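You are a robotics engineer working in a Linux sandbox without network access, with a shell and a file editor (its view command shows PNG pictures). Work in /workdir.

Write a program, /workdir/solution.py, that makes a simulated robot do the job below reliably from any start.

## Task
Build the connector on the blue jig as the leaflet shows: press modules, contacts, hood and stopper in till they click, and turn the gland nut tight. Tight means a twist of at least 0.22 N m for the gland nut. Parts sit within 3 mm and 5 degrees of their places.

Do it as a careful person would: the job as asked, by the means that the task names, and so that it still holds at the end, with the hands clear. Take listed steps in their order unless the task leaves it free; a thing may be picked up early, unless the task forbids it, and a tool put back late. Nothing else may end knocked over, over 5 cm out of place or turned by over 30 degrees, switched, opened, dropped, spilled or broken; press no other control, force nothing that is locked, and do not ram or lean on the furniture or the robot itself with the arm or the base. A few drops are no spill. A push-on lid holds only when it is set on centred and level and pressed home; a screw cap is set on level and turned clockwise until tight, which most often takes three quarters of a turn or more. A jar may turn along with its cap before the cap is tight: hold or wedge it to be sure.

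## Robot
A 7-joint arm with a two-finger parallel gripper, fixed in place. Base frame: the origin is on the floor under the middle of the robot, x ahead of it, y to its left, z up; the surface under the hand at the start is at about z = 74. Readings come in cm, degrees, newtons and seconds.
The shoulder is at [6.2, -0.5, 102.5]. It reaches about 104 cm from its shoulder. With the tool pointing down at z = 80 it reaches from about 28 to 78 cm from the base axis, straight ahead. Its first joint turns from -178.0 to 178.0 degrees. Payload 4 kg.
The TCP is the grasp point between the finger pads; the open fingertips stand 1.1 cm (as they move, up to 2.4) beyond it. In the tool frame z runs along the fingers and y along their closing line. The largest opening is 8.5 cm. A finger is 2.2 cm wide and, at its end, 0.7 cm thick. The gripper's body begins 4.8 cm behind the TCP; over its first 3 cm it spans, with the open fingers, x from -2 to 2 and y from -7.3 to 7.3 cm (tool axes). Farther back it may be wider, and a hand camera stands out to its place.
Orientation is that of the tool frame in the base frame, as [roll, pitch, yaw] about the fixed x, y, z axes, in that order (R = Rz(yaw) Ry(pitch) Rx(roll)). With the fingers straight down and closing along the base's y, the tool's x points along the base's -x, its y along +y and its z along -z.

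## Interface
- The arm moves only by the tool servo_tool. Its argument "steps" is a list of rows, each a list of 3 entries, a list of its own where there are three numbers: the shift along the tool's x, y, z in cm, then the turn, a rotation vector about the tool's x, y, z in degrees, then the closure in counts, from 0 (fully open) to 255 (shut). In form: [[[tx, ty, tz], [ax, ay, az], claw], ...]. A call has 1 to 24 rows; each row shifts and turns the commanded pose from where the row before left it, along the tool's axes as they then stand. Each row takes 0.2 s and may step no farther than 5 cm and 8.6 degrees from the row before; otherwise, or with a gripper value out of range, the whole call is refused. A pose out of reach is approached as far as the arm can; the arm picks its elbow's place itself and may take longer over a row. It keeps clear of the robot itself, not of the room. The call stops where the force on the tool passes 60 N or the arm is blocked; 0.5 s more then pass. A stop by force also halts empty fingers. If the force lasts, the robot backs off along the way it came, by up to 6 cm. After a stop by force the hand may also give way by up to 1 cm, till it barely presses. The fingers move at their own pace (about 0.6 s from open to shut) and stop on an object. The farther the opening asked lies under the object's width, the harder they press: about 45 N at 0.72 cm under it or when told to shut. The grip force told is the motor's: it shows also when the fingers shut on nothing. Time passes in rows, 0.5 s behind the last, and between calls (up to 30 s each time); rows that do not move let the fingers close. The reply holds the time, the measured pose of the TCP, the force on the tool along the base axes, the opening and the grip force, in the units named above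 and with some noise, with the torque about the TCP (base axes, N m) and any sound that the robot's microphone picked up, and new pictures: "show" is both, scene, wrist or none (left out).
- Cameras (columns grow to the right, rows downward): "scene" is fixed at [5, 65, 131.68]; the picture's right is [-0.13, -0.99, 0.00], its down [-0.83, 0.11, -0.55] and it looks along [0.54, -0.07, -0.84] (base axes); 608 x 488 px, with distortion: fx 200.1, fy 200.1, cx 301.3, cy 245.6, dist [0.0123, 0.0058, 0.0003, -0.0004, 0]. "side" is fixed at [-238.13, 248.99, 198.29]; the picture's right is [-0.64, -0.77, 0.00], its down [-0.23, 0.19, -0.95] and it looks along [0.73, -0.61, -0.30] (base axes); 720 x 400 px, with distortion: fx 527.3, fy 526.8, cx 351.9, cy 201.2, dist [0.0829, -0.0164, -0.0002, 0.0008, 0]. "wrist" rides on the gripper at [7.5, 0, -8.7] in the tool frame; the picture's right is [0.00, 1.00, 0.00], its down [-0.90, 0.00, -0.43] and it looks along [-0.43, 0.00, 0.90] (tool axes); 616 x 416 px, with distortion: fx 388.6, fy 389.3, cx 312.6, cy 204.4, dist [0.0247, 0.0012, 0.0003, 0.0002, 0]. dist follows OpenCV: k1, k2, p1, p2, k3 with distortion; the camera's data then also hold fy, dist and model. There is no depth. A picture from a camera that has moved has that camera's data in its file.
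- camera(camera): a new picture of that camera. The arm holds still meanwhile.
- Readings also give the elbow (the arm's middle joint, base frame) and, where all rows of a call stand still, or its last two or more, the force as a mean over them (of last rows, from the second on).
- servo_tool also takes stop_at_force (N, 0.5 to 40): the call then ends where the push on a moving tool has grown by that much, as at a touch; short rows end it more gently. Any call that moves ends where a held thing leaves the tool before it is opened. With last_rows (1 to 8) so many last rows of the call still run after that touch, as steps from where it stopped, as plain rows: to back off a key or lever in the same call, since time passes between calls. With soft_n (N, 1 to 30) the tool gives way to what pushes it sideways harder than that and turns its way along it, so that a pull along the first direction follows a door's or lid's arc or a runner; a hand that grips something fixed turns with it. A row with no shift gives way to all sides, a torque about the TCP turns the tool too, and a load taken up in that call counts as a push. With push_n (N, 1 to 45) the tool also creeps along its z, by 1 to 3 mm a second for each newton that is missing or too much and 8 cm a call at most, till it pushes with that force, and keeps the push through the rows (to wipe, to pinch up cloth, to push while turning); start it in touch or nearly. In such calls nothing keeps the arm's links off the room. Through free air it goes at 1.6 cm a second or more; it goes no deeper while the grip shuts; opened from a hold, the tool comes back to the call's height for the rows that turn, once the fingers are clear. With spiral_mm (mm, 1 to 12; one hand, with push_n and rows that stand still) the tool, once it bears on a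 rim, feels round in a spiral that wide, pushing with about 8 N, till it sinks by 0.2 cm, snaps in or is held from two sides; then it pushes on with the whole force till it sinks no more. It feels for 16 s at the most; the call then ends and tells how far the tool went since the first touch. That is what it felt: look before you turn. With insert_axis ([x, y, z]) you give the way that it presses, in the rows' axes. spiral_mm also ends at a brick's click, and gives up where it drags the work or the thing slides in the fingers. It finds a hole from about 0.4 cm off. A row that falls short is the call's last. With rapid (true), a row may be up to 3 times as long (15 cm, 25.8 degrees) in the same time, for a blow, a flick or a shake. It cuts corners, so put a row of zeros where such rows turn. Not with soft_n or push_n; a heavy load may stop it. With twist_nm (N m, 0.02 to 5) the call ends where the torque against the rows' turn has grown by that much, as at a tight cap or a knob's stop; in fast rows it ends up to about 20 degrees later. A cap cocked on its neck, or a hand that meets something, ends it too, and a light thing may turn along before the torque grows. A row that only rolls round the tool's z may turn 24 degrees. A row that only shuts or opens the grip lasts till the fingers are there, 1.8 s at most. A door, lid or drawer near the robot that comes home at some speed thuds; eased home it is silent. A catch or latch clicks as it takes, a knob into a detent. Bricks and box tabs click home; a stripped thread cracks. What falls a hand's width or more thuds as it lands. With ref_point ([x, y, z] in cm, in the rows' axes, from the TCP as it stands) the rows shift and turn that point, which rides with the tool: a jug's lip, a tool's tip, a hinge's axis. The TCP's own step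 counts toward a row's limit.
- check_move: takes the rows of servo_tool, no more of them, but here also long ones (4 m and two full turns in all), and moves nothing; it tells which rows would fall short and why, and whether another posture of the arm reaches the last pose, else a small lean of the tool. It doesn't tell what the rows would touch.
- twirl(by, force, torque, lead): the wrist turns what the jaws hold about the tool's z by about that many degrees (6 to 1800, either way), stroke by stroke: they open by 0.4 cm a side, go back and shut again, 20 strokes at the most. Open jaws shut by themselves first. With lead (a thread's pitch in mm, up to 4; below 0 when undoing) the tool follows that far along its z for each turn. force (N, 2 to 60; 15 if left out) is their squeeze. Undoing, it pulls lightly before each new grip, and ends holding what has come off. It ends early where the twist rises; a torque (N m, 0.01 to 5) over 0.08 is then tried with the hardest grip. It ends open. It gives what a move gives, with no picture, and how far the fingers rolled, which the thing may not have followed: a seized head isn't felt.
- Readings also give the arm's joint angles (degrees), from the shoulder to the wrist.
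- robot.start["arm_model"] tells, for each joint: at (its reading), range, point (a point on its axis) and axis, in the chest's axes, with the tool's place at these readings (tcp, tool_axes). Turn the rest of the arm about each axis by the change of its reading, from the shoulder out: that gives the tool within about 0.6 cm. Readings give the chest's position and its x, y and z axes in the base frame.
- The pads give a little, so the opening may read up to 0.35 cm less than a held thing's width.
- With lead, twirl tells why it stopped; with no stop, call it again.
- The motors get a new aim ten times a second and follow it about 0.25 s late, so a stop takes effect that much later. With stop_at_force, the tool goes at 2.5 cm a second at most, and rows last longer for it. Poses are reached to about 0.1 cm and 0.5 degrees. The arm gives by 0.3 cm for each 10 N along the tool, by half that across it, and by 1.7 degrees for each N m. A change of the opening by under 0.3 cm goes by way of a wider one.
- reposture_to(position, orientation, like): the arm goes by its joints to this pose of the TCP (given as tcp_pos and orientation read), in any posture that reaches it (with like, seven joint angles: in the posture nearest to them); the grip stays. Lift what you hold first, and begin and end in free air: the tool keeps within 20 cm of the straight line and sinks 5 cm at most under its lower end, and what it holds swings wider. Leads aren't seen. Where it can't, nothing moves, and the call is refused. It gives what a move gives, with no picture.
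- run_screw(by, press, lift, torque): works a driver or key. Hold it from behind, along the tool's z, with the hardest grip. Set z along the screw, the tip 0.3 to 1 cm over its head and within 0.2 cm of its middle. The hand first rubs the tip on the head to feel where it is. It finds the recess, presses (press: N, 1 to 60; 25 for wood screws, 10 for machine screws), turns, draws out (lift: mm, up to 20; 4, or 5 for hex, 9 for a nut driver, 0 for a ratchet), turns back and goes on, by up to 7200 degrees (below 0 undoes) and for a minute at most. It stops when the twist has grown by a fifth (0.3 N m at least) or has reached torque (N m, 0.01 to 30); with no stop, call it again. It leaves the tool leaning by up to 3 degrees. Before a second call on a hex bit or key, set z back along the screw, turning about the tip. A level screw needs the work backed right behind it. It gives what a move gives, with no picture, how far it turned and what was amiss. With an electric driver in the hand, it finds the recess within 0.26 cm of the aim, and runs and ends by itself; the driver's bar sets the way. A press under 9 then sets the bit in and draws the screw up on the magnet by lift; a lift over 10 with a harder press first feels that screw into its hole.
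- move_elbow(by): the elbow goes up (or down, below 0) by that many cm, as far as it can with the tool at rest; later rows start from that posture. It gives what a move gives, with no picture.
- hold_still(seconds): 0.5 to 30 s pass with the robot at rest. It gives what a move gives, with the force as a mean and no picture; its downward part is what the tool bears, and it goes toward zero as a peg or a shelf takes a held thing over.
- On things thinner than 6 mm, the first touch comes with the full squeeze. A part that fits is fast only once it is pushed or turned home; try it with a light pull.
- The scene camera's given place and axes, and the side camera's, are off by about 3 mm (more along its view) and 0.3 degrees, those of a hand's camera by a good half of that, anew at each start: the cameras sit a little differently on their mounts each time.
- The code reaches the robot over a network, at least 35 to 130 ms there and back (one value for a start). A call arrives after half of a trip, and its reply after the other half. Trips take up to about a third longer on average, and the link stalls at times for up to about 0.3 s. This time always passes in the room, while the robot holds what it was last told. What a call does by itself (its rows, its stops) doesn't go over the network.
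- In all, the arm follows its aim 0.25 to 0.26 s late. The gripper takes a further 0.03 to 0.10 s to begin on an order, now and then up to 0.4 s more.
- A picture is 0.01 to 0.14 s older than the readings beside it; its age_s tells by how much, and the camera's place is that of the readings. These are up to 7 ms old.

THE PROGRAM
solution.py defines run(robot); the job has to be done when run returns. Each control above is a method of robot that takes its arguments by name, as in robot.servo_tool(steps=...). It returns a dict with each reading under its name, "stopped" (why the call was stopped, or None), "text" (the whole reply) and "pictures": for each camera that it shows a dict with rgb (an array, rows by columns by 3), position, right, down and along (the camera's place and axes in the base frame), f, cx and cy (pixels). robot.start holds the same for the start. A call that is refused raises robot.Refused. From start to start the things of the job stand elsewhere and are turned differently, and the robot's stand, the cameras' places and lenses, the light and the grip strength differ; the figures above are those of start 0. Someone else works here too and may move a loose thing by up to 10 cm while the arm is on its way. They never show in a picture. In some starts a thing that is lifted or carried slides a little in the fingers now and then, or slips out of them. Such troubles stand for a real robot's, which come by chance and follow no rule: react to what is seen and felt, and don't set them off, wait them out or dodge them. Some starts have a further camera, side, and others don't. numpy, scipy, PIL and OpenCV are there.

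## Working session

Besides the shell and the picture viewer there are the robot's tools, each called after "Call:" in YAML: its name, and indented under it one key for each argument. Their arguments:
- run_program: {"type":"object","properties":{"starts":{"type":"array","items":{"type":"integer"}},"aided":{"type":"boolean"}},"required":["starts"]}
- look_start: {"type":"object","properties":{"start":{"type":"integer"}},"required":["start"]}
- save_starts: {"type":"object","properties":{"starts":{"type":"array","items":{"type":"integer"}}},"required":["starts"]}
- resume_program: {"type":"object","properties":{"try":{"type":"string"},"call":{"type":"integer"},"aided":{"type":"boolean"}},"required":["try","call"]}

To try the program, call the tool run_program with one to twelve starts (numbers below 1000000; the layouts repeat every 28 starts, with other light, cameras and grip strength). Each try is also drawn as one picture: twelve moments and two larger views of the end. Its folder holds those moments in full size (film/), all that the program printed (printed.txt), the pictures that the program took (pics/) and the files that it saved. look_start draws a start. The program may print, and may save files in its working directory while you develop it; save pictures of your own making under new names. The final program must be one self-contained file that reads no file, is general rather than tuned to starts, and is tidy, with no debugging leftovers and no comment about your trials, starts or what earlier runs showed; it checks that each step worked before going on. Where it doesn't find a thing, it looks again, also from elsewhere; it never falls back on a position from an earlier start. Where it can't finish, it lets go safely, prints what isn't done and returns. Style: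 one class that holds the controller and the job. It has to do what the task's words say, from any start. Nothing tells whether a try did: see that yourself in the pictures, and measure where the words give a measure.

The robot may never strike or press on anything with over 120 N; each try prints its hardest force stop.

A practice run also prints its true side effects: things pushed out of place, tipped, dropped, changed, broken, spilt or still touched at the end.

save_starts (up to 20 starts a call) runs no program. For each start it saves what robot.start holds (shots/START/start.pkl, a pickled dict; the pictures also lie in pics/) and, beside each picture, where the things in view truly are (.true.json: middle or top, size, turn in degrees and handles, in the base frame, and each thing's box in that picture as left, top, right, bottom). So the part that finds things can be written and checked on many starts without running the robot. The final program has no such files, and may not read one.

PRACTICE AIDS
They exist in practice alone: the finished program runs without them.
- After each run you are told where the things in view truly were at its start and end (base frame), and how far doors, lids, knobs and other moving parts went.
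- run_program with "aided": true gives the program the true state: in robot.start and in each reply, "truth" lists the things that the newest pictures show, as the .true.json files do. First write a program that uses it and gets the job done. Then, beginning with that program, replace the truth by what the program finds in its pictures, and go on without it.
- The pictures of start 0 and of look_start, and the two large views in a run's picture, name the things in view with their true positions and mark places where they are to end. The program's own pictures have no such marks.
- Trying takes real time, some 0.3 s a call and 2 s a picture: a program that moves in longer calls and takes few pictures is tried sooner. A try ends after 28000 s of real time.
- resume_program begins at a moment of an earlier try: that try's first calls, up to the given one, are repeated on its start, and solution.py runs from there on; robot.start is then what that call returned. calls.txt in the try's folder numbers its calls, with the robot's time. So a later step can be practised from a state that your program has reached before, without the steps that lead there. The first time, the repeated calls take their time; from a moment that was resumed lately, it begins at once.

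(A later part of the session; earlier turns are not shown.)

```bash
cd /workdir && grep -v ' pic ' runs/046_start8/trace.txt | sed -n '/CK contact call 742/,/CK contact call 802/p' | cut -c1-175 | tail -58; grep ' plan contact\|inserted\|pressed\|INJECT' runs/046_start8/trace.txt | cut -c1-40 | sed -n '/plan contact/,$p' | head -24 | tr '\n' '|'
```

```text
 find contact 7 True 0.72 [31.4  40.97 74.48] err [ 0.1  -0.03 -0.02] yaw -0.0 tilt 90.0/90
  #751 servo 22  p[32.0, 32.6, 83.79] f[-0.1, 0.0, -0.5] tq0.04 w8.5 j3 -48.1 j7 151.5   
  #752 move_ 0 {'by': 5.777237487630174} p[31.98, 32.6, 83.79] f[0.7, -0.7, -0.2] tq0.04 w8.5 j3 -15.5 j7 128.1   
  #754 servo 17  p[32.77, 43.07, 86.81] f[0.3, 0.4, -0.4] tq-0.01 w8.5 j3 16.6 j7 8.6   
  #756 servo 17  p[25.23, 37.04, 84.87] f[-0.5, 0.3, -0.5] tq0.06 w8.5 j3 62.6 j7 -36.1   
  #757 move_ 0 {'by': 5.649850797396198} p[25.27, 37.05, 84.88] f[-0.2, 0.2, 0.3] tq0.0 w8.5 j3 62.3 j7 -36.1   
 find contact 7 True 0.81 [31.4  40.99 74.47] err [ 0.1  -0.01 -0.03] yaw -0.0 tilt 89.9/90
 plan contact 7 (1.0, 1.85) yaw 180 lean -54 roll 0 tight 0 slant 36 cost 10.47 cpu 0
  #759 servo 24  p[32.67, 37.17, 84.89] f[-0.7, 1.1, 0.9] tq-0.02 w2.44 j3 53.3 j7 -42.7   
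  #760 servo 3  p[32.56, 36.96, 79.59] f[0.4, -0.5, -0.3] tq-0.02 w2.44 j3 49.5 j7 -35.4   
  #761 move_ 0 {'by': 5.85583228848796} p[32.6, 36.98, 79.69] f[-0.3, -0.8, -0.3] tq-0.01 w2.44 j3 3.3 j7 -38.2   
 track contact 7 True m0.91 s0.79 [ 0.02  0.02  0.    0.    0.   -0.96] [31.38 41.   74.47] err [ 0.08  0.   -0.03] yaw 0.0 tilt 89.9/90
  #763 servo 5 {'stop_at_force': 8} p[32.1, 38.14, 78.03] f[0.2, 0.1, 0.0] tq-0.01 w2.44 j3 1.7 j7 -34.2   
  #764 servo 5 {'stop_at_force': 6} p[31.86, 39.1, 76.69] f[-0.1, 0.2, 0.6] tq0.02 w2.44 j3 0.8 j7 -31.4   
  #765 servo 1  p[31.85, 39.09, 76.67] f[0.1, 0.4, -0.5] tq-0.03 w1.02 j3 0.6 j7 -29.7   
  #766 servo 3  p[31.82, 39.05, 80.17] f[0.0, 0.2, 0.3] tq0.02 w1.02 j3 1.3 j7 -40.6   
  #767 servo 24  p[42.11, 24.87, 89.65] f[-0.8, -0.2, -0.6] tq-0.01 w1.02 j3 27.8 j7 -174.1   
  #768 servo 8  p[42.77, 22.04, 89.84] f[0.7, 1.2, -0.7] tq0.01 w1.02 j3 66.3 j7 -175.2   
  #769 servo 6 {'stop_at_force': 10} p[42.33, 21.06, 89.41] f[0.1, 0.0, 0.3] tq0.02 w1.02 j3 66.2 j7 -175.3   
  #770 move_ 0 {'by': 11.296974354346773} p[42.32, 21.03, 89.36] f[-0.1, -0.3, -0.6] tq0.0 w1.02 j3 66.1 j7 -175.3   
 hold m0.96 s0.44 [-0.02 -0.    0.19  0.43 -1.23 -0.5 ] moved [-0.08 -0.04  0.24] -1.2 [41.13 23.07 87.27] err [-0.17  0.17 -0.03] yaw 0.0 tilt 11.6/12
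 track jig False m0.42 s0.19 [-0.09 -0.36  0.    0.    0.   -0.17] [45.41 24.59 75.36] err [ 0.01 -0.01 -0.04] yaw 0.4 tilt 0.0/0
  #772 servo 5  p[42.42, 20.98, 89.34] f[0.0, -0.9, -0.4] tq-0.03 w1.02 j3 66.1 j7 -175.4   
  #773 servo 17 {'stop_at_force': 10} p[42.41, 20.98, 89.33] f[-0.3, -0.3, -0.7] tq-0.04 w1.02 j3 66.1 j7 -175.4   
  #774 move_ 0 {'by': 11.428135904596829} p[42.41, 20.98, 89.34] f[-0.5, 0.2, 0.5] tq-0.01 w1.02 j3 66.1 j7 -175.4   
 track jig False m0.64 s0.26 [ 0.03 -0.07  0.    0.    0.    0.01] [45.41 24.59 75.36] err [ 0.01 -0.01 -0.04] yaw 0.4 tilt 0.0/0
  #776 servo 5  p[36.56, 15.14, 90.36] f[-0.2, 0.3, -0.2] tq-0.01 w1.02 j3 66.7 j7 -175.3   
  #777 move_ 0 {'by': 11.100128279176431} p[36.58, 15.15, 90.34] f[0.1, -0.2, -0.3] tq0.0 w1.02 j3 66.7 j7 -175.2   
 track jig True m0.74 s0.14 [-0.03 -0.04  0.    0.    0.   -0.45] [45.38 24.55 75.36] err [-0.02 -0.05 -0.04] yaw -0.1 tilt 0.0/0
  #779 servo 4  p[37.5, 15.59, 90.18] f[0.4, 0.7, 0.5] tq-0.02 w1.02 j3 68.1 j7 -175.3   
  #780 servo 14 {'stop_at_force': 10} p[37.82, 15.64, 90.04] f[0.0, 0.2, -0.4] tq0.0 w1.02 j3 67.9 j7 -175.7   
  #781 move_ 0 {'by': 11.643904557926987} p[37.82, 15.64, 90.05] f[0.1, 0.2, 0.2] tq-0.03 w1.02 j3 67.9 j7 -175.7   
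 hold m1.00 s0.44 [-0.02  0.    0.11  0.26 -1.08 -0.43] moved [-0.07 -0.03  0.15] -1.1 [36.54 17.59 88.05] err [-0.06  0.09 -0.05] yaw -0.0 tilt 1.2/2
  #783 servo 16 {'stop_at_force': 8} p[38.05, 15.84, 89.73] f[-0.1, -0.1, -0.5] tq0.02 w1.02 j3 67.7 j7 -175.5   
  #784 servo 16 {'stop_at_force': 8} p[38.24, 16.0, 89.36] f[0.0, -0.3, 0.1] tq-0.01 w1.02 j3 67.3 j7 -175.8   
  #785 servo 2  p[38.36, 16.13, 89.32] f[0.5, 0.5, -0.7] tq0.01 w1.02 j3 67.9 j7 -175.6   
  #786 servo 2  p[38.49, 16.17, 89.28] f[0.6, -0.2, -0.6] tq0.0 w1.02 j3 67.6 j7 -175.3   
  #787 servo 24 {'stop_at_force': 8} p[38.37, 16.17, 83.92] f[0.2, -0.4, -0.3] tq0.02 w1.02 j3 57.9 j7 -174.4   
  #788 servo 5 {'stop_at_force': 8} p[38.34, 16.14, 82.83] f[-0.2, 0.9, -0.6] tq0.02 w1.02 j3 57.1 j7 -173.8   
  #789 servo 1  p[38.35, 16.13, 82.83] f[-0.1, -0.2, 0.8] tq0.02 w1.75 j3 57.1 j7 -173.8   
 inserted left 0.29 clicked False
  #790 servo 4  p[38.34, 16.16, 86.61] f[-0.2, 0.9, 1.2] tq0.01 w1.75 j3 61.5 j7 -175.4   
  #791 servo 1  p[38.34, 16.16, 86.61] f[-0.7, 0.0, 0.5] tq-0.02 w0.0 j3 61.5 j7 -175.4   
  #792 servo 8 {'stop_at_force': 8} p[37.6, 17.15, 86.44] f[-0.4, -0.3, 0.0] tq-0.01 w0.0 j3 102.6 j7 -175.5   
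  #793 servo 1  p[37.5, 17.21, 86.45] f[-1.0, 0.7, 0.6] tq0.01 w0.0 j3 102.6 j7 -175.5   
  #794 servo 1  p[37.46, 17.34, 86.45] f[-0.4, 0.8, -0.7] tq0.01 w0.0 j3 102.6 j7 -175.7   
  #795 servo 13 {'stop_at_force': 22} p[37.53, 17.34, 83.84] f[0.2, -0.2, 0.8] tq0.02 w0.0 j3 98.8 j7 -175.4   
  #796 servo 2  p[37.41, 17.39, 85.78] f[0.8, 0.2, -0.1] tq-0.01 w0.0 j3 102.3 j7 -175.3   
 pressed left -1.28 clicked False
  #797 servo 1  p[37.49, 17.33, 86.3] f[0.5, -0.1, 0.1] tq-0.02 w0.0 j3 102.6 j7 -175.6   
  #798 servo 1  p[37.49, 17.33, 86.27] f[-0.5, -1.1, 0.3] tq0.02 w0.0 j3 102.6 j7 -175.6   
  #799 servo 4 {'stop_at_force': 8} p[37.38, 17.32, 86.23] f[0.0, 0.2, 0.4] tq0.0 w0.0 j3 104.1 j7 -175.3   
  #800 servo 12 {'stop_at_force': 35} p[37.35, 17.23, 84.0] f[0.7, -0.1, -0.4] tq0.01 w0.0 j3 99.9 j7 -175.2   
  #801 servo 2  p[37.41, 17.24, 85.91] f[0.1, 0.6, 0.4] tq0.0 w0.0 j3 103.5 j7 -175.2   
 pressed left -1.12 clicked False
 TROUBLE the contact 7 is not home
  #802 servo 5  p[37.3, 17.07, 87.69] f[0.2, -0.9, -0.4] tq0.0 w0.0 j3 104.7 j7 -175.7   
== CK contact call 802 t=1735.1 cpu=204
 plan contact 5 (1.0, 2.45) yaw 30 lean | inserted left 0.03 clicked False| pressed left 0.05 clicked True| plan contact 4 (1.0, 2.45) yaw 30 lean | inserted left -0.00 clicked False| pressed left 0.10 clicked True| plan contact 0 (1.0, 2.45) yaw 30 lean | inserted left -0.23 clicked True| plan contact 1 (1.0, 2.45) yaw 30 lean | INJECT contact 1 row 5/27 at [17.  49.4| plan contact 1 (1.0, 1.85) yaw 0 lean 4| plan contact 1 (1.0, 1.85) yaw 0 lean 4| plan contact 1 (1.0, 1.85) yaw 180 lean| inserted left 1.03 clicked False| pressed left 0.08 clicked True| plan contact 6 (1.0, 2.45) yaw 30 lean | inserted left 0.01 clicked True| plan contact 2 (1.0, 2.45) yaw 45 lean | inserted left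 -0.14 clicked True| plan contact 3 (1.0, 2.45) yaw 45 lean | INJECT contact 3 row 10/29 at [22.2 50.| plan contact 3 (1.0, 1.85) yaw 165 lean| plan contact 3 (1.0, 1.85) yaw 180 lean| inserted left 0.19 clicked False|
```

```bash
cd /workdir && ls && wc -l src/*.py && cmp solution.py final_v3.py && echo same; cat build.sh; cat ed.py
```

```text
base.py
build.sh
chk.py
dev.py
dev_a.py
dev_d.py
dev_g.py
dev_gp.py
dev_h.py
dev_id.py
dev_n.py
dev_np.py
dev_p.py
dev_probe.py
dev_s.py
dev_survey.py
e.py
e1.py
e2.py
e3.py
e4.py
e5.py
e6.py
e7.py
ed.py
final_tail.py
final_v1.py
final_v2.py
final_v3.py
gy.py
kin.py
last.py
lib.py
m1.png
m2.png
m_111.png
m_116.png
m_118.png
m_127.png
mont.py
off.py
pics
resume.txt
rp.py
runs
shots
show.py
solution.py
src
src_028
src_029
src_030
src_033
src_036
src_038
src_040
src_043
start0
t1.py
t10.py
t11.py
t12.py
t13.py
t14.py
t15.py
t16.py
t17.py
t18.py
t19.py
t2.py
t20.py
t21.py
t22.py
t23.py
t24.py
t25.py
t26.py
t27.py
t28.py
t29.py
t3.py
t30.py
t31.py
t32.py
t33.py
t34.py
t35.py
t36.py
t37.py
t38.py
t39.py
t4.py
t40.py
t41.py
t42.py
t43.py
t44.py
t45.py
t46.py
t47.py
t48.py
t49.py
t5.py
t50.py
t51.py
t6.py
t60.py
t61.py
t62.py
t63.py
t64.py
t65.py
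t66.py
t67.py
t68.py
t69.py
t7.py
t70.py
t71.py
t72.py
t73.py
t74.py
t8.py
t9.py
tmp
tr.sh
vis0.py
x0.py
  352 src/p0_head.py
  451 src/p1_see.py
  263 src/p2_move.py
  743 src/p3_job.py
 1809 total
same
#!/bin/bash
# build.sh [dev tail file]
cd /workdir; cat src/p0_head.py src/p1_see.py src/p2_move.py $(ls src/p3_job.py 2>/dev/null) > lib.py; cat lib.py $1 > solution.py
def sub(f,a,b,n=1):
    s=open(f).read(); assert a in s,(f,a); open(f,'w').write(s.replace(a,b) if n==0 else s.replace(a,b,n))
def swap(f,a,b,new):
    s=open(f).read(); i=s.index(a); j=s.index(b,i+1) if b else len(s); open(f,'w').write(s[:i]+new+s[j:])
H,S,M,J=['src/'+x for x in ('p0_head.py','p1_see.py','p2_move.py','p3_job.py')]
```

```bash
cd /workdir && cat src/p0_head.py src/p2_move.py
```

```text
"""Builds the modular connector on its jig, as the leaflet shows.

All seeing is done with the wrist camera: parts are found by colour and outline and then fitted to the
edges in the pictures. Lengths are in cm, angles in degrees, poses are 4 x 4 matrices in the base frame.
"""
from collections import namedtuple
from itertools import permutations, product
from types import SimpleNamespace

import cv2
import numpy as np
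from scipy.spatial.transform import Rotation

# A prism is an upright rounded rectangle: middle x, y, half sizes a, b, corner radius, foot and top.
Prism = namedtuple("Prism", "x y a b r z0 z1")
# An outline is what a prism draws in a picture. side: 1 for a body, -1 for an opening in one.
# dark: 1 where the prism is darker than what is round it, -1 where lighter. bevel: radius of its edges.
Outline = namedtuple("Outline", "prism side dark bevel", defaults=(1, 0, 0.0))
# A kind of thing: colour, solids, outlines, spots that show the colour, heights over the table at which
# it may stand, the turn after which it looks the same (0: round), and the grid on which it is sought.
Kind = namedtuple("Kind", "colour solids outlines spots levels period step")
# A way to hold a part: its width there, the lowest the fingertips may be on it, the tool's turns about it,
# the most that the tool may lean, the place on the part, how far the pads may be rolled off its faces,
# whether the pads are on the two ends of a part that lies on its side, and how far they are set off sideways.
Hold = namedtuple("Hold", "width low yaws lean at rolls by_ends aside",
                  defaults=(180, (0, 0), (0, 10, -10, 18, -18), False, 0))
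# How a part goes in: its holds (the best first) when it stands, when it lies askew, and to move it out of a
# tight spot; how far over its seat it may first touch, and from how far over it it stands by itself; whether
# it clicks; its turns on the seat.
Fitting = namedtuple("Fitting", "holds side_holds spare_holds mouth stands clicks yaws")


def box(a, b, z0, z1, x=0.0, y=0.0, r=0.0):
    return Prism(x, y, a, b, r, z0, z1)


def disc(r, z0, z1, x=0.0, y=0.0):
    return Prism(x, y, r, r, r, z0, z1)


def grid(xs, ys, z):
    return np.array([(x, y, z) for x in xs for y in ys], float)


def ring(r, z):
    turns = np.arange(8) * np.pi / 4
    return np.c_[r * np.cos(turns), r * np.sin(turns), np.full(8, z)]


def spare_holds(length, widths, depth, yaws, lean=0):
    """Holds on a part that lies on its side: near its foot, near its top, and with the pads on its two ends.
    One that stands against something is held with the pads' edges."""
    return [Hold(widths[0], -1.2, yaws), Hold(widths[1], length - 1, yaws),
            *(Hold(length, -depth, yaws, lean, rolls=(0,), by_ends=True, aside=aside) for aside in (0, 0.8, -0.8)),
            *(Hold(widths[1], length - 1, yaws, 18, aside=aside) for aside in (0.55, -0.55))]


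def module(colour):
    holes = [Outline(disc(0.32, 4.55, 4.55, y=y), dark=1) for y in (-HOLE_Y, HOLE_Y)]
    return Kind(colour, [box(1.42, 1.82, 0, 4.6)], [Outline(box(1.42, 1.82, 0, 4.6), bevel=0.04)] + holes,
                grid((-1, 1), (-1.4, -0.5, 0.5, 1.4), 4.6), (BLOCK_TOP, 0), 180, 0.2)


BLOCK_TOP, RAIL_TOP, JIG_TOP = 2.7, 2.2, 1.4
PIN_X, CELL_PITCH, HOLE_Y, CONTACT_PITCH = 8.1, 3.09, 0.9, 5.2
COLOURS = ("orange", "white", "blue", "green")
KINDS = {
    "jig": Kind("blue",
                [box(10, 4.5, 0, 1.4), box(6, 0.47, 1.4, 1.7, y=-3.87),
                 disc(0.4, 1.4, 2.8, -PIN_X), disc(0.4, 1.4, 2.8, PIN_X)],
                [Outline(box(10, 4.5, 0, 1.4), bevel=0.1), Outline(box(6, 0.47, 1.7, 1.7, y=-3.87))],
                np.r_[grid((-9, -5, -2, 2, 5, 9), (3.7,), 1.4), grid((-9, -7.5, 7.5, 9), (-3.7, -2.2, 2.2), 1.4)],
                (0,), 360, 0.4),
    "housing": Kind("grey",
                    [box(6.9, 2.7, 0, 2.4, r=0.6), box(6.48, 2.18, 2.4, 3.8), box(9.3, 1.3, 0, 0.5)],
                    [Outline(box(6.19, 1.86, 3.75, 3.75), dark=1),
                     Outline(box(6.9, 2.7, 0, 2.4, r=0.6), bevel=0.1), Outline(box(9.3, 1.3, 0, 0.5))]
                    + [Outline(disc(0.44, 0.5, 0.5, x)) for x in (-PIN_X, PIN_X)],
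                    grid((-6, -3, 0, 3, 6), (-2, 2), 3.8), (RAIL_TOP, 0, 0.7, JIG_TOP), 180, 0.3),
    "gasket": Kind("black",
                   [box(7, 0.28, 0, 0.7, y=y) for y in (-2.52, 2.52)]
                   + [box(0.25, 2.8, 0, 0.7, x) for x in (-6.77, 6.77)],
                   [Outline(box(7.03, 2.81, 0, 0.7, r=0.7), dark=1, bevel=0.15),
                    Outline(box(6.53, 2.25, 0, 0.7, r=0.2), side=-1, dark=-1, bevel=0.15)],
                   np.r_[grid((-6, -3, 0, 3, 6), (-2.53, 2.53), 0.6), grid((-6.78, 6.78), (-1, 1), 0.6)],
                   (RAIL_TOP, 0), 180, 0.25),
    "hood": Kind("grey", [box(6.9, 2.65, 0, 6.3, r=0.6), disc(1.25, 6.3, 8.05)],
                 [Outline(box(6.9, 2.65, 0, 6.3, r=0.6), bevel=0.3), Outline(disc(0.89, 8.0, 8.0), dark=1),
                  Outline(disc(1.25, 6.3, 8.05))],
                 grid((-6, -4.5, -3, 3, 4.5, 6), (-2, 0, 2), 6.3), (RAIL_TOP, 0, 0.7), 180, 0.35),
    "contact": Kind("gold", [disc(0.5, 2.2, 4.4), disc(0.27, 0, 2.2)],
                    [Outline(disc(0.5, 2.2, 4.4), bevel=0.08), Outline(disc(0.335, 4.4, 4.4), dark=1),
                     Outline(disc(0.27, 0, 2.2))],
                    np.r_[ring(0.43, 4.38), ring(0.5, 3.8), ring(0.5, 3.0)], (BLOCK_TOP - 2.2,), 0, 0.12),
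    "grommet": Kind("black", [disc(0.85, 0, 2.7)], [Outline(disc(0.85, 0, 2.7), dark=1, bevel=0.08)],
                    ring(0.6, 2.7), (BLOCK_TOP, 0), 0, 0.15),
    "nut": Kind("grey", [disc(1.65, 0, 2.6)],
                [Outline(disc(1.62, 0, 2.6), bevel=0.1), Outline(disc(0.5, 2.52, 2.52), dark=1)],
                ring(1.1, 2.6), (BLOCK_TOP, 0), 0, 0.15),
    "stopper": Kind("red", [disc(0.88, 1.55, 2.6), disc(0.39, 0, 1.55)],
                    [Outline(disc(0.87, 1.5, 2.6), bevel=0.1), Outline(disc(0.42, 0.04, 1.5))],
                    ring(0.3, 2.6), (0, BLOCK_TOP - 1.55, BLOCK_TOP), 0, 0.15),
    "block": Kind("wood", [box(10.5, 10.5, 0, BLOCK_TOP)], [Outline(box(10.5, 10.5, 0, BLOCK_TOP), bevel=0.1)],
                  grid((-9.5, -5, 0, 5, 9.5), (-9.5, -5, 0, 5, 9.5), BLOCK_TOP), (0,), 90, 0.5),
    "rest": Kind("wood", [box(10.5, 11.8, 0, 1)] + [box(0.6, 11.8, 1, RAIL_TOP, x) for x in (-4, 4)],
                 [Outline(box(10.5, 11.8, 0, 1), bevel=0.05)],
                 grid((-9.8, -5, 0, 5, 9.8), (-11, -4.3, 4.3, 11), 1), (0,), 180, 0.5),
    **{colour: module(colour) for colour in COLOURS},
}
# The leaflet's own frame lies in its sheet, with the origin in the middle of the bottom edge.
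SHEET_WIDTH, SHEET_HEIGHT, SHEET_SLOPE = 42.0, 29.7, 59.4
KINDS["leaflet"] = Kind("paper", [box(SHEET_WIDTH / 2, 1.9, -min(1.73 * y + 1.5, 23 - 0.58 * y), 0, y=y)
                                  for y in np.linspace(1.9, SHEET_HEIGHT - 1.9, 8)],
                        [Outline(box(SHEET_WIDTH / 2, SHEET_HEIGHT / 2, 0, 0, y=SHEET_HEIGHT / 2), dark=-1)],
                        grid(np.linspace(-19.5, 19.5, 8), (0.4, 5, 11, 17, 23, 28.5), 0), (1.0,), 360, 0.8)

MODULE_SPOTS = ((13.5, 23.7), (14.5, 23.3), (15.5, 22.9), (16.5, 22.5))  # in the leaflet's fourth picture

ENDS, SIDES, ROUND = (0, 180), (90, 270), range(0, 360, 15)
LEANS, MOST_SLANT = (0, 8, -8, 16, -16, 24, -24, 31, -31, 38, -38, 45, -45), 56
GASKET_PINCHES = [Hold(0.65, 0.35, ENDS, 30, at, range(-70, 71, 10)) for at in product((0, -4, 4), (-2.52, 2.52))]
HOOD_NECK = Hold(2.5, 6.5, ROUND, rolls=(0,))
STEM_HOLDS = [Hold(0.9, 0.75, ROUND, aside=aside) for aside in (0, 0.55, -0.55)]  # on a stopper that stands on its head
FITTINGS = {
    "housing": Fitting([Hold(5.4, 0.6, ENDS), Hold(0.15, 1.1, SIDES, 8), Hold(4.36, 2.55, ENDS)],
                       [Hold(0.15, 2.45, SIDES, 50)], [], 1.4, 0.3, False, (0,)),
    "gasket": Fitting([Hold(5.62, -0.7, ENDS), Hold(5.62, 0.2, ENDS)], [Hold(5.62, 0.0, ENDS), *GASKET_PINCHES], [],
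                      1.4, 0.8, False, ENDS),
    "contact": Fitting([Hold(1.0, 2.45, ROUND), Hold(1.0, 3.2, ROUND)], [Hold(1.0, 1.85, ROUND)],
                       spare_holds(4.4, (0.54, 1.0), -0.1, ROUND), 2.2, 1.0, True, ROUND),
    "hood": Fitting([Hold(5.3, 3.0, ENDS), Hold(5.3, 4.2, ENDS), HOOD_NECK], [HOOD_NECK, Hold(5.3, 3.0, ENDS, 54)],
                    [Hold(6.3, 1.0, ENDS, 45, by_ends=True, aside=aside) for aside in (3, -3, 5, -5)],
                    2.1, 0.3, True, ENDS),
    "grommet": Fitting([Hold(1.7, 0.9, ROUND), Hold(1.7, 1.8, ROUND)], [Hold(1.7, 0.8, ROUND)],
                       spare_holds(2.7, (1.7, 1.7), 0, ROUND), 1.6, 0.95, False, ROUND),
    "nut": Fitting([Hold(3.45, 0.4, ROUND)], [Hold(3.45, 0.3, ROUND)], spare_holds(2.6, (3.45, 3.45), 0.5, ROUND),
                   1.6, 0.25, False, ROUND),
    "stopper": Fitting([Hold(1.8, 1.1, ROUND), Hold(1.8, 1.7, ROUND)], [Hold(1.8, 0.85, ROUND)],
                       spare_holds(2.6, (0.9, 1.8), 0, ROUND), 1.55, 0.8, True, ROUND),
    **{colour: Fitting([Hold(3.64, 2.2, ENDS), Hold(2.84, 2.8, SIDES), Hold(3.64, 3.4, ENDS)],
                       [Hold(3.64, 2.4, ENDS), Hold(2.84, 2.6, SIDES)],
                       spare_holds(4.6, (3.64, 3.64), 0.5, ENDS, 27) + spare_holds(4.6, (2.84, 2.84), 0.5, SIDES, 27),
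                       3.2, 2.1, True, ENDS) for colour in COLOURS},
}
LIFT = 3.5
# How a part may have slid down between the pads and swung, the least first.
SLIDES = sorted(product(np.arange(0, 2.5, 0.4), range(-42, 43, 7)), key=lambda slide: slide[0] + abs(slide[1]) / 12)
NUT_TRAVEL, NUT_TWIST = 0.6, 0.3  # down its thread, and in N m

# Colours as ranges of hue, saturation, and brightness next to the table's.
SHADES = {
    "yellow": ((40, 75), (0.22, 0.6), (0, 9)), "table": ((41, 60), (0.28, 0.55), (0, 9)),
    "wood": ((18, 40), (0.28, 0.6), (0.25, 9)), "orange": ((10, 32), (0.58, 1), (0.4, 9)),
    "gold": ((24, 45), (0.54, 1), (0.2, 9)),
    "red": ((-20, 12), (0.5, 1), (0.3, 9)), "green": ((105, 170), (0.3, 1), (0.2, 9)),
    "blue": ((205, 250), (0.33, 1), (0.2, 9)), "grey": ((-999, 999), (0, 0.3), (0.38, 9)),
    "white": ((-999, 999), (0, 0.2), (0.7, 9)), "paper": ((-999, 999), (0, 0.2), (0.6, 9)),
    "black": ((-999, 999), (0, 0.45), (0, 0.45)),
}
GOLD_SHARE = 0.7  # the rest of a contact glints
TABLE_TINT = np.array([1.0, 0.926, 0.61])


def shift(x=0.0, y=0.0, z=0.0):
    pose = np.eye(4)
    pose[:3, 3] = x, y, z
    return pose


def turn(x=0.0, y=0.0, z=0.0):
    """The pose that turns by a rotation vector."""
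    pose = np.eye(4)
    pose[:3, :3] = cv2.Rodrigues(np.radians([x, y, z]))[0]
    return pose


def turn_of(pose):
    return Rotation.from_matrix(pose[:3, :3]).as_rotvec(degrees=True)


def nudge(six):
    return shift(*six[:3]) @ turn(*six[3:])


def carry(pose, points):
    return points @ pose[:3, :3].T + pose[:3, 3]


def heading(vector):
    return np.degrees(np.arctan2(vector[1], vector[0]))


def wrap(angle, period=360):
    return (angle + period / 2) % period - period / 2


def unit(vectors):
    return vectors / np.maximum(np.linalg.norm(vectors, axis=-1, keepdims=True), 1e-9)


def apart(a, b):
    return np.linalg.norm(a[:3, 3] - b[:3, 3])


def distance(prism, points):
    """Signed distance of points, given in the prism's frame, from its surface."""
    u = np.abs(points[..., 0] - prism.x) - prism.a + prism.r
    v = np.abs(points[..., 1] - prism.y) - prism.b + prism.r
    flat = np.hypot(np.maximum(u, 0), np.maximum(v, 0)) + np.minimum(np.maximum(u, v), 0) - prism.r
    high = np.maximum(prism.z0 - points[..., 2], points[..., 2] - prism.z1)
    return np.hypot(np.maximum(flat, 0), np.maximum(high, 0)) + np.minimum(np.maximum(flat, high), 0)


def corners(prism):
    return np.array(list(product((prism.x - prism.a, prism.x + prism.a), (prism.y - prism.b, prism.y + prism.b),
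                                 (prism.z0, prism.z1))))


def hull(prism):
    """Points that span a prism."""
    if prism.a != prism.r:
        return corners(prism)
    rim = border(prism, 0.3)[0]
    return np.r_[rim + (0, 0, prism.z0), rim + (0, 0, prism.z1)]


def border(prism, gap):
    """Points round a prism, about gap apart and at height 0, with their outward normals."""
    a, b, r = prism.a - prism.r, prism.b - prism.r, prism.r
    if a + b < 1e-6:
        turns = np.linspace(0, 2 * np.pi, int(np.clip(9 * r / gap, 12, 28)), endpoint=False)
        normals = np.c_[np.cos(turns), np.sin(turns), 0 * turns]
        return r * normals + (prism.x, prism.y, 0), normals
    points, normals = [], []
    for sign in (-1, 1):
        for half, across, (i, j) in ((a, prism.b, (0, 1)), (b, prism.a, (1, 0))):
            count = int(np.clip(2 * half / gap, 3, 22))
            side, normal = np.zeros((2, count, 3))
            side[:, i] = ((np.arange(count) + 0.5) * 2 / count - 1) * half
            side[:, j], normal[:, j] = sign * across, sign
            points.append(side)
            normals.append(normal)
    return np.concatenate(points) + (prism.x, prism.y, 0), np.concatenate(normals)


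def top(kind):
    return max(prism.z1 for prism in kind.solids)


def is_big(kind):
    return kind.spots.max() > 5


def is_upright(pose):
    return pose[2, 2] > 0.87


def flanks(kind):
    """Points on the sides of a kind."""
    return np.concatenate([border(prism, 1.5)[0] + (0, 0, prism.z0 + part * (prism.z1 - prism.z0))
                           for prism in kind.solids for part in (0.2, 0.8)])


def skin(kind):
    """Points along the upper and lower edges of a kind."""
    return np.concatenate([border(prism, 1.0)[0] + (0, 0, z) for prism in kind.solids for z in (prism.z0, prism.z1)])


def toppled(kind):
    """The pose in which a kind lies on its long side, and the kind of boxes that it then looks like from above."""
    pose = turn(x=90) @ shift(z=-top(kind) / 2)
    pose[2, 3] = -carry(pose, skin(kind))[:, 2].min()
    boxes = []
    for prism in kind.solids:
        points = carry(pose, corners(prism))
        middle, half = points.mean(0), np.ptp(points, axis=0) / 2
        boxes.append(box(*half[:2], 0, middle[2] + half[2] - 0.7 * prism.r, *middle[:2]))
    spots = [grid(np.linspace(-0.5, 0.5, 3) * p.a + p.x, np.linspace(-0.6, 0.6, 3) * p.b + p.y, p.z1) for p in boxes]
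    return pose, kind._replace(outlines=[Outline(p) for p in boxes], spots=np.concatenate(spots), period=360)


def attitudes(kind):
    """Poses of a kind, turned every way about its middle."""
    return [turn(z=bearing) @ turn(y=tilt) @ turn(z=spin) @ shift(z=-top(kind) / 2)
            for tilt in range(0, 181, 18)
            for bearing in np.linspace(0, 360, 1 + int(19.9 * np.sin(np.radians(tilt))), endpoint=False)
            for spin in np.arange(0, kind.period or 1, 22.5)]


def joined(kind, part, seat):
    """A kind with a part added at a seat."""
    def moved(prism):
        return prism._replace(x=prism.x + seat[0], y=prism.y + seat[1], z0=prism.z0 + seat[2], z1=prism.z1 + seat[2])
    return kind._replace(solids=kind.solids + [moved(prism) for prism in part.solids],
< truncated lines 295-343 >
... that are home, with their seats
        self.astray = set()  # parts that may have fallen
        self.misses = []  # grasps that did not work
        self.second_look = False  # whether the part last taken up may yet be taken to stand in its place
        self.turns = 0  # how often the housing was turned round
        self.held = None
        self.claw = 0
        self.clicked = False
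        self.take(robot.start)

    # ---------------------------------------------------------------- the arm

    def take(self, reply):
        """Notes down a reply's readings."""
        self.reading = reply
        self.tool = shift(*reply["tcp_pos"])
        self.tool[:3, :3] = Rotation.from_euler("xyz", reply["orientation"], degrees=True).as_matrix()
        self.clicked |= any(word in str(reply.get("heard")) for word in ("snap", "click"))
        return reply

    def forward(self, joints):
        """The tool's pose at these joint angles, with a point on each joint's axis and the axes."""
        pose, points, axes = self.chest, [], []
        for angle, at, point, axis in zip(joints, self.arm["at"], self.arm["point"], self.arm["axis"]):
            point, axis = np.array(point), np.array(axis)
            points.append(carry(pose, point))
            axes.append(pose[:3, :3] @ axis)
            link = turn(*axis * (angle - at))
            link[:3, 3] = point - link[:3, :3] @ point
            pose = pose @ link
        tool = shift(*self.arm["tcp"])
        tool[:3, :3] = np.array(self.arm["tool_axes"]).T
        return pose @ tool, np.array(points), np.array(axes)

    def azimuth(self, point):
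        return heading(point - self.shoulder)

    def solve(self, pose, strict=True):
        """Joint angles with the elbow up for a pose; None where it is too near the arm's limits."""
        _, points, _ = self.forward(self.arm["at"])
        wrist = carry(pose, -UP * np.linalg.norm(points[5] - carry(self.chest, np.array(self.arm["tcp"]))))
        stretch = np.linalg.norm(points[3] - points[1]) + np.linalg.norm(points[5] - points[3])
        span = np.linalg.norm(wrist - points[1])
        if strict and (span > stretch - 1.0 or np.linalg.norm((wrist - self.shoulder)[:2]) < 17):
            return None
        swing = self.azimuth(wrist)
        joints = np.array([swing, 25, 0, 85, 0, 60, wrap(heading(pose[:3, 1]) + 90 - swing)])
        moving = [0, 1, 3, 4, 5, 6]
        for _ in range(40):
            tool, points, axes = self.forward(joints)
            error = np.r_[pose[:3, 3] - tool[:3, 3], 30 * cv2.Rodrigues((pose @ inverse(tool))[:3, :3])[0].ravel()]
            if np.linalg.norm(error) < 0.05:
                break
            slopes = np.r_[np.cross(axes, tool[:3, 3] - points).T, 30 * axes.T][:, moving]
            step = np.degrees(np.linalg.solve(slopes.T @ slopes + np.eye(6), slopes.T @ error))
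            joints[moving] += step * min(1, 25 / np.abs(step).max())
        joints[6] = wrap(joints[6])
        low, high = np.array(self.arm["range"]).T
        fits = np.all((joints > low + 6) & (joints < high - 6)) and abs(joints[6]) < 162 and joints[5] > 15
        return joints if not strict or (fits and np.linalg.norm(error) < 0.2) else None

    def send(self, poses, **options):
        """Runs the tool through poses, one row each. Returns why it stopped, if it did."""
        rows, last = [], self.tool
        for pose in poses:
            step = inverse(last) @ pose
            rows.append([step[:3, 3].round(4).tolist(), turn_of(step).round(4).tolist(), self.claw])
            last = pose
        for first in range(0, len(rows), 24):
            if self.take(self.robot.servo_tool(steps=rows[first:first + 24], **options))["stopped"]:
                break
        return self.reading["stopped"]

    def line(self, goal, pace=2.0, **options):
        """A straight move of pace cm a row."""
        start = self.tool
        spin = turn_of(inverse(start) @ goal)
        count = int(max(apart(start, goal) / pace, np.linalg.norm(spin) / 7)) + 1
        way = goal[:3, 3] - start[:3, 3]
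        poses = [shift(*way * t) @ start @ turn(*spin * t) for t in np.arange(1, count + 1) / count]
        return self.send(poses, **options)

    def sink(self, goal, heights, point=(0, 0, 2), slack=0.08, way=UP):
        """Comes in by way of these heights over a pose, and makes up for the sideways miss of a point on the tool."""
        for height in heights:
            if self.line(shift(*height * way) @ goal, 0.5, stop_at_force=8):
                return
        for _ in range(2):
            miss = carry(goal, np.array(point)) - carry(self.tool, np.array(point))
            miss -= (miss @ way) * way
            if np.linalg.norm(miss) < slack:
                break
            self.line(shift(*0.6 * miss) @ self.tool)

    def over(self, goal, way=UP):
        return (self.tool - goal)[:3, 3] @ way

    def lower(self, goal, short, force, pace, way=UP):
        """Straight on till the tool is that short of a pose, or the push has grown to a force. Returns if it has."""
        return bool(self.line(shift(*(short - self.over(goal, way)) * way) @ self.tool, pace, stop_at_force=force))

    def lift(self, height):
        if self.line(shift(z=height) @ self.tool, 1.2):
            raise Trouble("stopped on the way up: " + self.reading["stopped"])

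    def open_to(self, opening, move=True):
        self.claw = round(np.interp(opening, (0, 1.0, 1.8, 3.55, 5.21, 6.85, 8.5), (255, 225, 200, 150, 100, 50, 0)))
        if move:
            self.send([self.tool])

    # ---------------------------------------------------------------- keeping clear

    def hand_points(self, opening, load=None):
        """Balls (x, y, z, radius) in the tool frame that stand for the hand and the part it carries."""
        tip, half = fingertip(opening), opening / 2
        balls = []
        for sign in (-1, 1):
            for back, across, out, radius in ((0.25, 0.85, 0.25, 0.25), (0.25, 0.85, 0.5, 0.25),
                                              *((h, 0.75, 0.35, 0.35) for h in (0.9, 1.6, 2.3, 3.0)),
                                              *((h, 0.5, 0.85, 0.45) for h in (1.1, 1.8, 2.5, 3.2)),
                                              (3.9, 0.8, 1.4, 0.6), (4.5, 1.35, 0.7, 0.6), (5.1, 0.8, 2.55, 0.65),
                                              (5.6, 1.35, 0.6, 0.6), (6.3, 0.8, 2.5, 0.65), (7.5, 0.8, 2.4, 0.8)):
                balls += [(x, sign * (half + out), tip - back, radius) for x in (-across, 0, across)]
        balls += [(x, y, -6.3, 1.3) for x in (-0.8, 0.8) for y in (-2.5, 0, 2.5)]
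        balls += [(0, y, -8.5, 2.0) for y in (-4.6, 4.6)]
        balls += [(0, 0, z, 4.2) for z in (-10.5, -13, -15, -17, -20, -23, -27)] + [(0, 0, -31, 5.5)]
        balls += [(8.2, y, -9.7, 2.4) for y in (-0.6, 0.6)] + [(5, 0, -11.5, 1.8)]
        balls += [(5.6, y, -15.3, 2.4) for y in (-3, 0, 3)]
        balls += [(-4.5, y, z, 1.6) for y in (-1, 1) for z in (-9.1, -11.4)]
        if load:
            balls += [(*point, 0) for point in carry(load.grip, skin(load.kind))]
        return np.array(balls)

    def clearance(self, poses, opening, without=(), load=None, margin=0.6):
        """The least gap between the hand at these poses and anything known; the leaflet is given a margin."""
        balls = self.hand_points(opening, load)
        points = np.array([carry(pose, balls[:, :3]) for pose in poses])
        gaps = np.minimum(self.gap(self.room + self.bodies([*without, "leaflet"]), points, 10.0),
                          self.gap(self.bodies(set(self.things) - {"leaflet"}), points, 10.0) - margin)
        return np.min(gaps - balls[:, 3])

    def joint_path(self, start, goal):
        """Poses along the joints' straight way between two poses, easing in and out."""
        first, last = self.solve(start, strict=False), self.solve(goal, strict=False)
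        dense = [self.forward(first + (last - first) * t)[0] for t in np.linspace(0, 1, 13)]
        rows = max(max(apart(a, b) / 4.2, np.linalg.norm(turn_of(inverse(a) @ b)) / 7.5)
                   for a, b in zip(dense, dense[1:])) * 12
        pace = np.ones(int(rows) + 3)
        pace[[0, -1]] = 0.4
        return [self.forward(first + (last - first) * t)[0] for t in (np.cumsum(pace) / pace.sum())[:-1]] + [goal]

    def height(self, pose):
        """How far the lowest point of the hand and its load is over the table."""
        balls = self.hand_points(self.reading["grip_width"], self.held)
        return np.min(carry(pose, balls[:, :3])[:, 2] - balls[:, 3]) - self.table_z

    def raised(self, pose, rise, pull=0.0, aside=0.0):
        """The pose lifted, set aside, and drawn in by pull or by what the arm's reach asks."""
        outward = unit((pose[:3, 3] - self.shoulder) * (1, 1, 0))
        lifted = shift(*max(rise, 0) * UP + aside * np.cross(UP, outward)) @ pose
        for way in sorted(range(-30, 16, 2), key=lambda way: abs(way + pull)):
            if self.solve(shift(*outward * way) @ lifted) is not None:
                return shift(*outward * way) @ lifted
        return pose

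    def travel(self, goal):
        """Goes to a pose in free air by a way that keeps clear of everything known."""
        opening = self.reading["grip_width"] if self.held else max(self.reading["grip_width"], 8.5 - self.claw / 31)
        ends = [self.tool, goal]
        need = min(self.clearance(ends, opening, load=self.held) - 0.2, 1.5)
        ways = list(product(((0, 0), (10, 0), (-10, 0), (0, 10), (0, -10)),
                            ((12, 0), (18, 0), (12, 10), (18, 10), (18, 20), (30, 6), (30, 20))))
        if np.linalg.norm((goal - self.tool)[:2, 3]) < 13:
            ways.insert(0, ((), (0, 0)))
        best = None
        for asides, (height, pull) in ways:
            stops = [self.raised(end, height - self.height(end), pull, aside) for end, aside in zip(ends, asides)]
            poses = [pose for a, b in zip([self.tool] + stops, stops + [goal]) if np.abs(a - b).max() > 1e-3
                     for pose in self.joint_path(a, b)]
            if not poses:
                return
            middle = [pose for pose in poses if min(apart(pose, end) for end in ends) > 7]
            spare = self.clearance(poses, opening, load=self.held) - need
            if middle:
                spare = min(spare, self.clearance(middle, opening, load=self.held) / 3 - 1)
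            if best is None or spare > best[0]:
                best = spare, poses
            if spare >= 0:
                break
        if best[0] < -0.7:
            raise Trouble("no clear way")
        if self.send(best[1]) or apart(self.tool, goal) > 0.6 and self.line(goal, 0.5, stop_at_force=10):
            raise Trouble("stopped on the way: " + self.reading["stopped"])
        self.mind_elbow()

    def mind_elbow(self):
        """Raises the elbow where it has strayed to the side."""
        ideal = self.forward(self.solve(self.tool, strict=False))[1][3]
        if np.linalg.norm(ideal - self.reading["elbow"]) > 12:
            self.take(self.robot.move_elbow(by=float(min(ideal[2] - self.reading["elbow"][2] + 0.5, 35))))

    # ---------------------------------------------------------------- taking stock

    def overlook(self, azimuth):
        """A picture from high up, to which the arm goes by its joints."""
        pose = shift(*self.shoulder[:2], self.table_z + 45) @ turn(z=azimuth) @ shift(x=47) @ turn(y=-38) @ DOWN
        angles = Rotation.from_matrix(pose[:3, :3]).as_euler("xyz", degrees=True)
        try:
            self.take(self.robot.reposture_to(position=pose[:3, 3].tolist(), orientation=angles.tolist(),
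                                              like=self.solve(pose, strict=False).tolist()))
        except self.robot.Refused:
            self.travel(pose)
        return self.snap()

    def table_points(self, view):
        """Points at the table's height that show its colour."""
        line = np.arange(-100, 100, 0.5)
        points = np.stack(np.meshgrid(line, line, [self.table_z]), -1).reshape(-1, 3) + (*self.shoulder[:2], 0)
        mask = cv2.morphologyEx(np.uint8(self.shade(view, "table")), cv2.MORPH_OPEN, np.ones((7, 7))) > 0
        return points[self.lookup(mask & view.free, self.project(view, points))]

    def sweep(self):
        """Sweeps the camera along the table from high up."""
        start = min(self.azimuth(self.tool[:3, 3]), MAST_AZIMUTH)
        level = self.table_z + (36 if start < MAST_AZIMUTH else 24)
        self.line(shift(z=max(0, level - self.tool[2, 3])) @ self.tool, 3)
        views = [self.overlook(start)]
        if self.table is None:
            self.set_balance(views, "yellow")
        points = self.table_points(views[0])
        if len(points) < 200:
            raise Trouble("no table under the hand")
        for way, limit in ((1, MAST_AZIMUTH), (-1, -120)):
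            azimuth = start
            while way * (limit - azimuth) > 6:
                beyond = way * wrap(heading((points - self.shoulder).T) - azimuth)
                if np.sum(beyond > 19) < 20:
                    break
                azimuth += way * min(25, abs(limit - azimuth))
                views.append(self.overlook(azimuth))
                points = np.r_[points, self.table_points(views[-1])]
        if self.table is None:
            self.set_balance(views, "table")
            self.note_table(points)
        return views

    def set_balance(self, views, colour):
        """Takes the colour cast out of the pictures, by the table's colour."""
        tint = np.median(np.concatenate([view.image[self.shade(view, colour)] for view in views]), axis=0)
        self.balance = TABLE_TINT * tint[0] / tint
        for view in views:
            view.shades = {}

    def note_table(self, points):
        middle, size, angle = cv2.minAreaRect(points[:, :2].astype(np.float32))
        angle += 90 * (size[0] > size[1])
        away = self.azimuth(np.r_[middle, 0])
        self.table = shift(*middle, self.table_z) @ turn(z=away + wrap(angle - away, 180))
        self.table_size = np.sort(size)
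        self.note_room()

    def note_room(self):
        """Notes down the table and the walls behind and beside it. The back wall is taken to stand at the table's
        edge, but for a recess where a part overhangs that edge."""
        depth, half = self.table_size / 2
        points = np.concatenate([[(depth + 0.5, 0, 0)]] + [
            carry(inverse(self.table) @ thing.pose, skin(thing.kind))
            for name, thing in self.things.items() if sort_of(name) in FITTINGS])
        back, _, sill = points[points[:, 0] >= depth + 0.5].max(0) + (0, 0, LIFT + 3)
        self.room = [(self.table, [box(depth, half, -5, 0), box(10, 150, -70, 31, min(back, depth + 2.5) + 10),
                                   box(10, 150, sill, 31, depth + 10.5), box(10, 150, -70, 200, depth + 21),
                                   box(150, 10, -70, 200, y=-half - 18.5)])]
```

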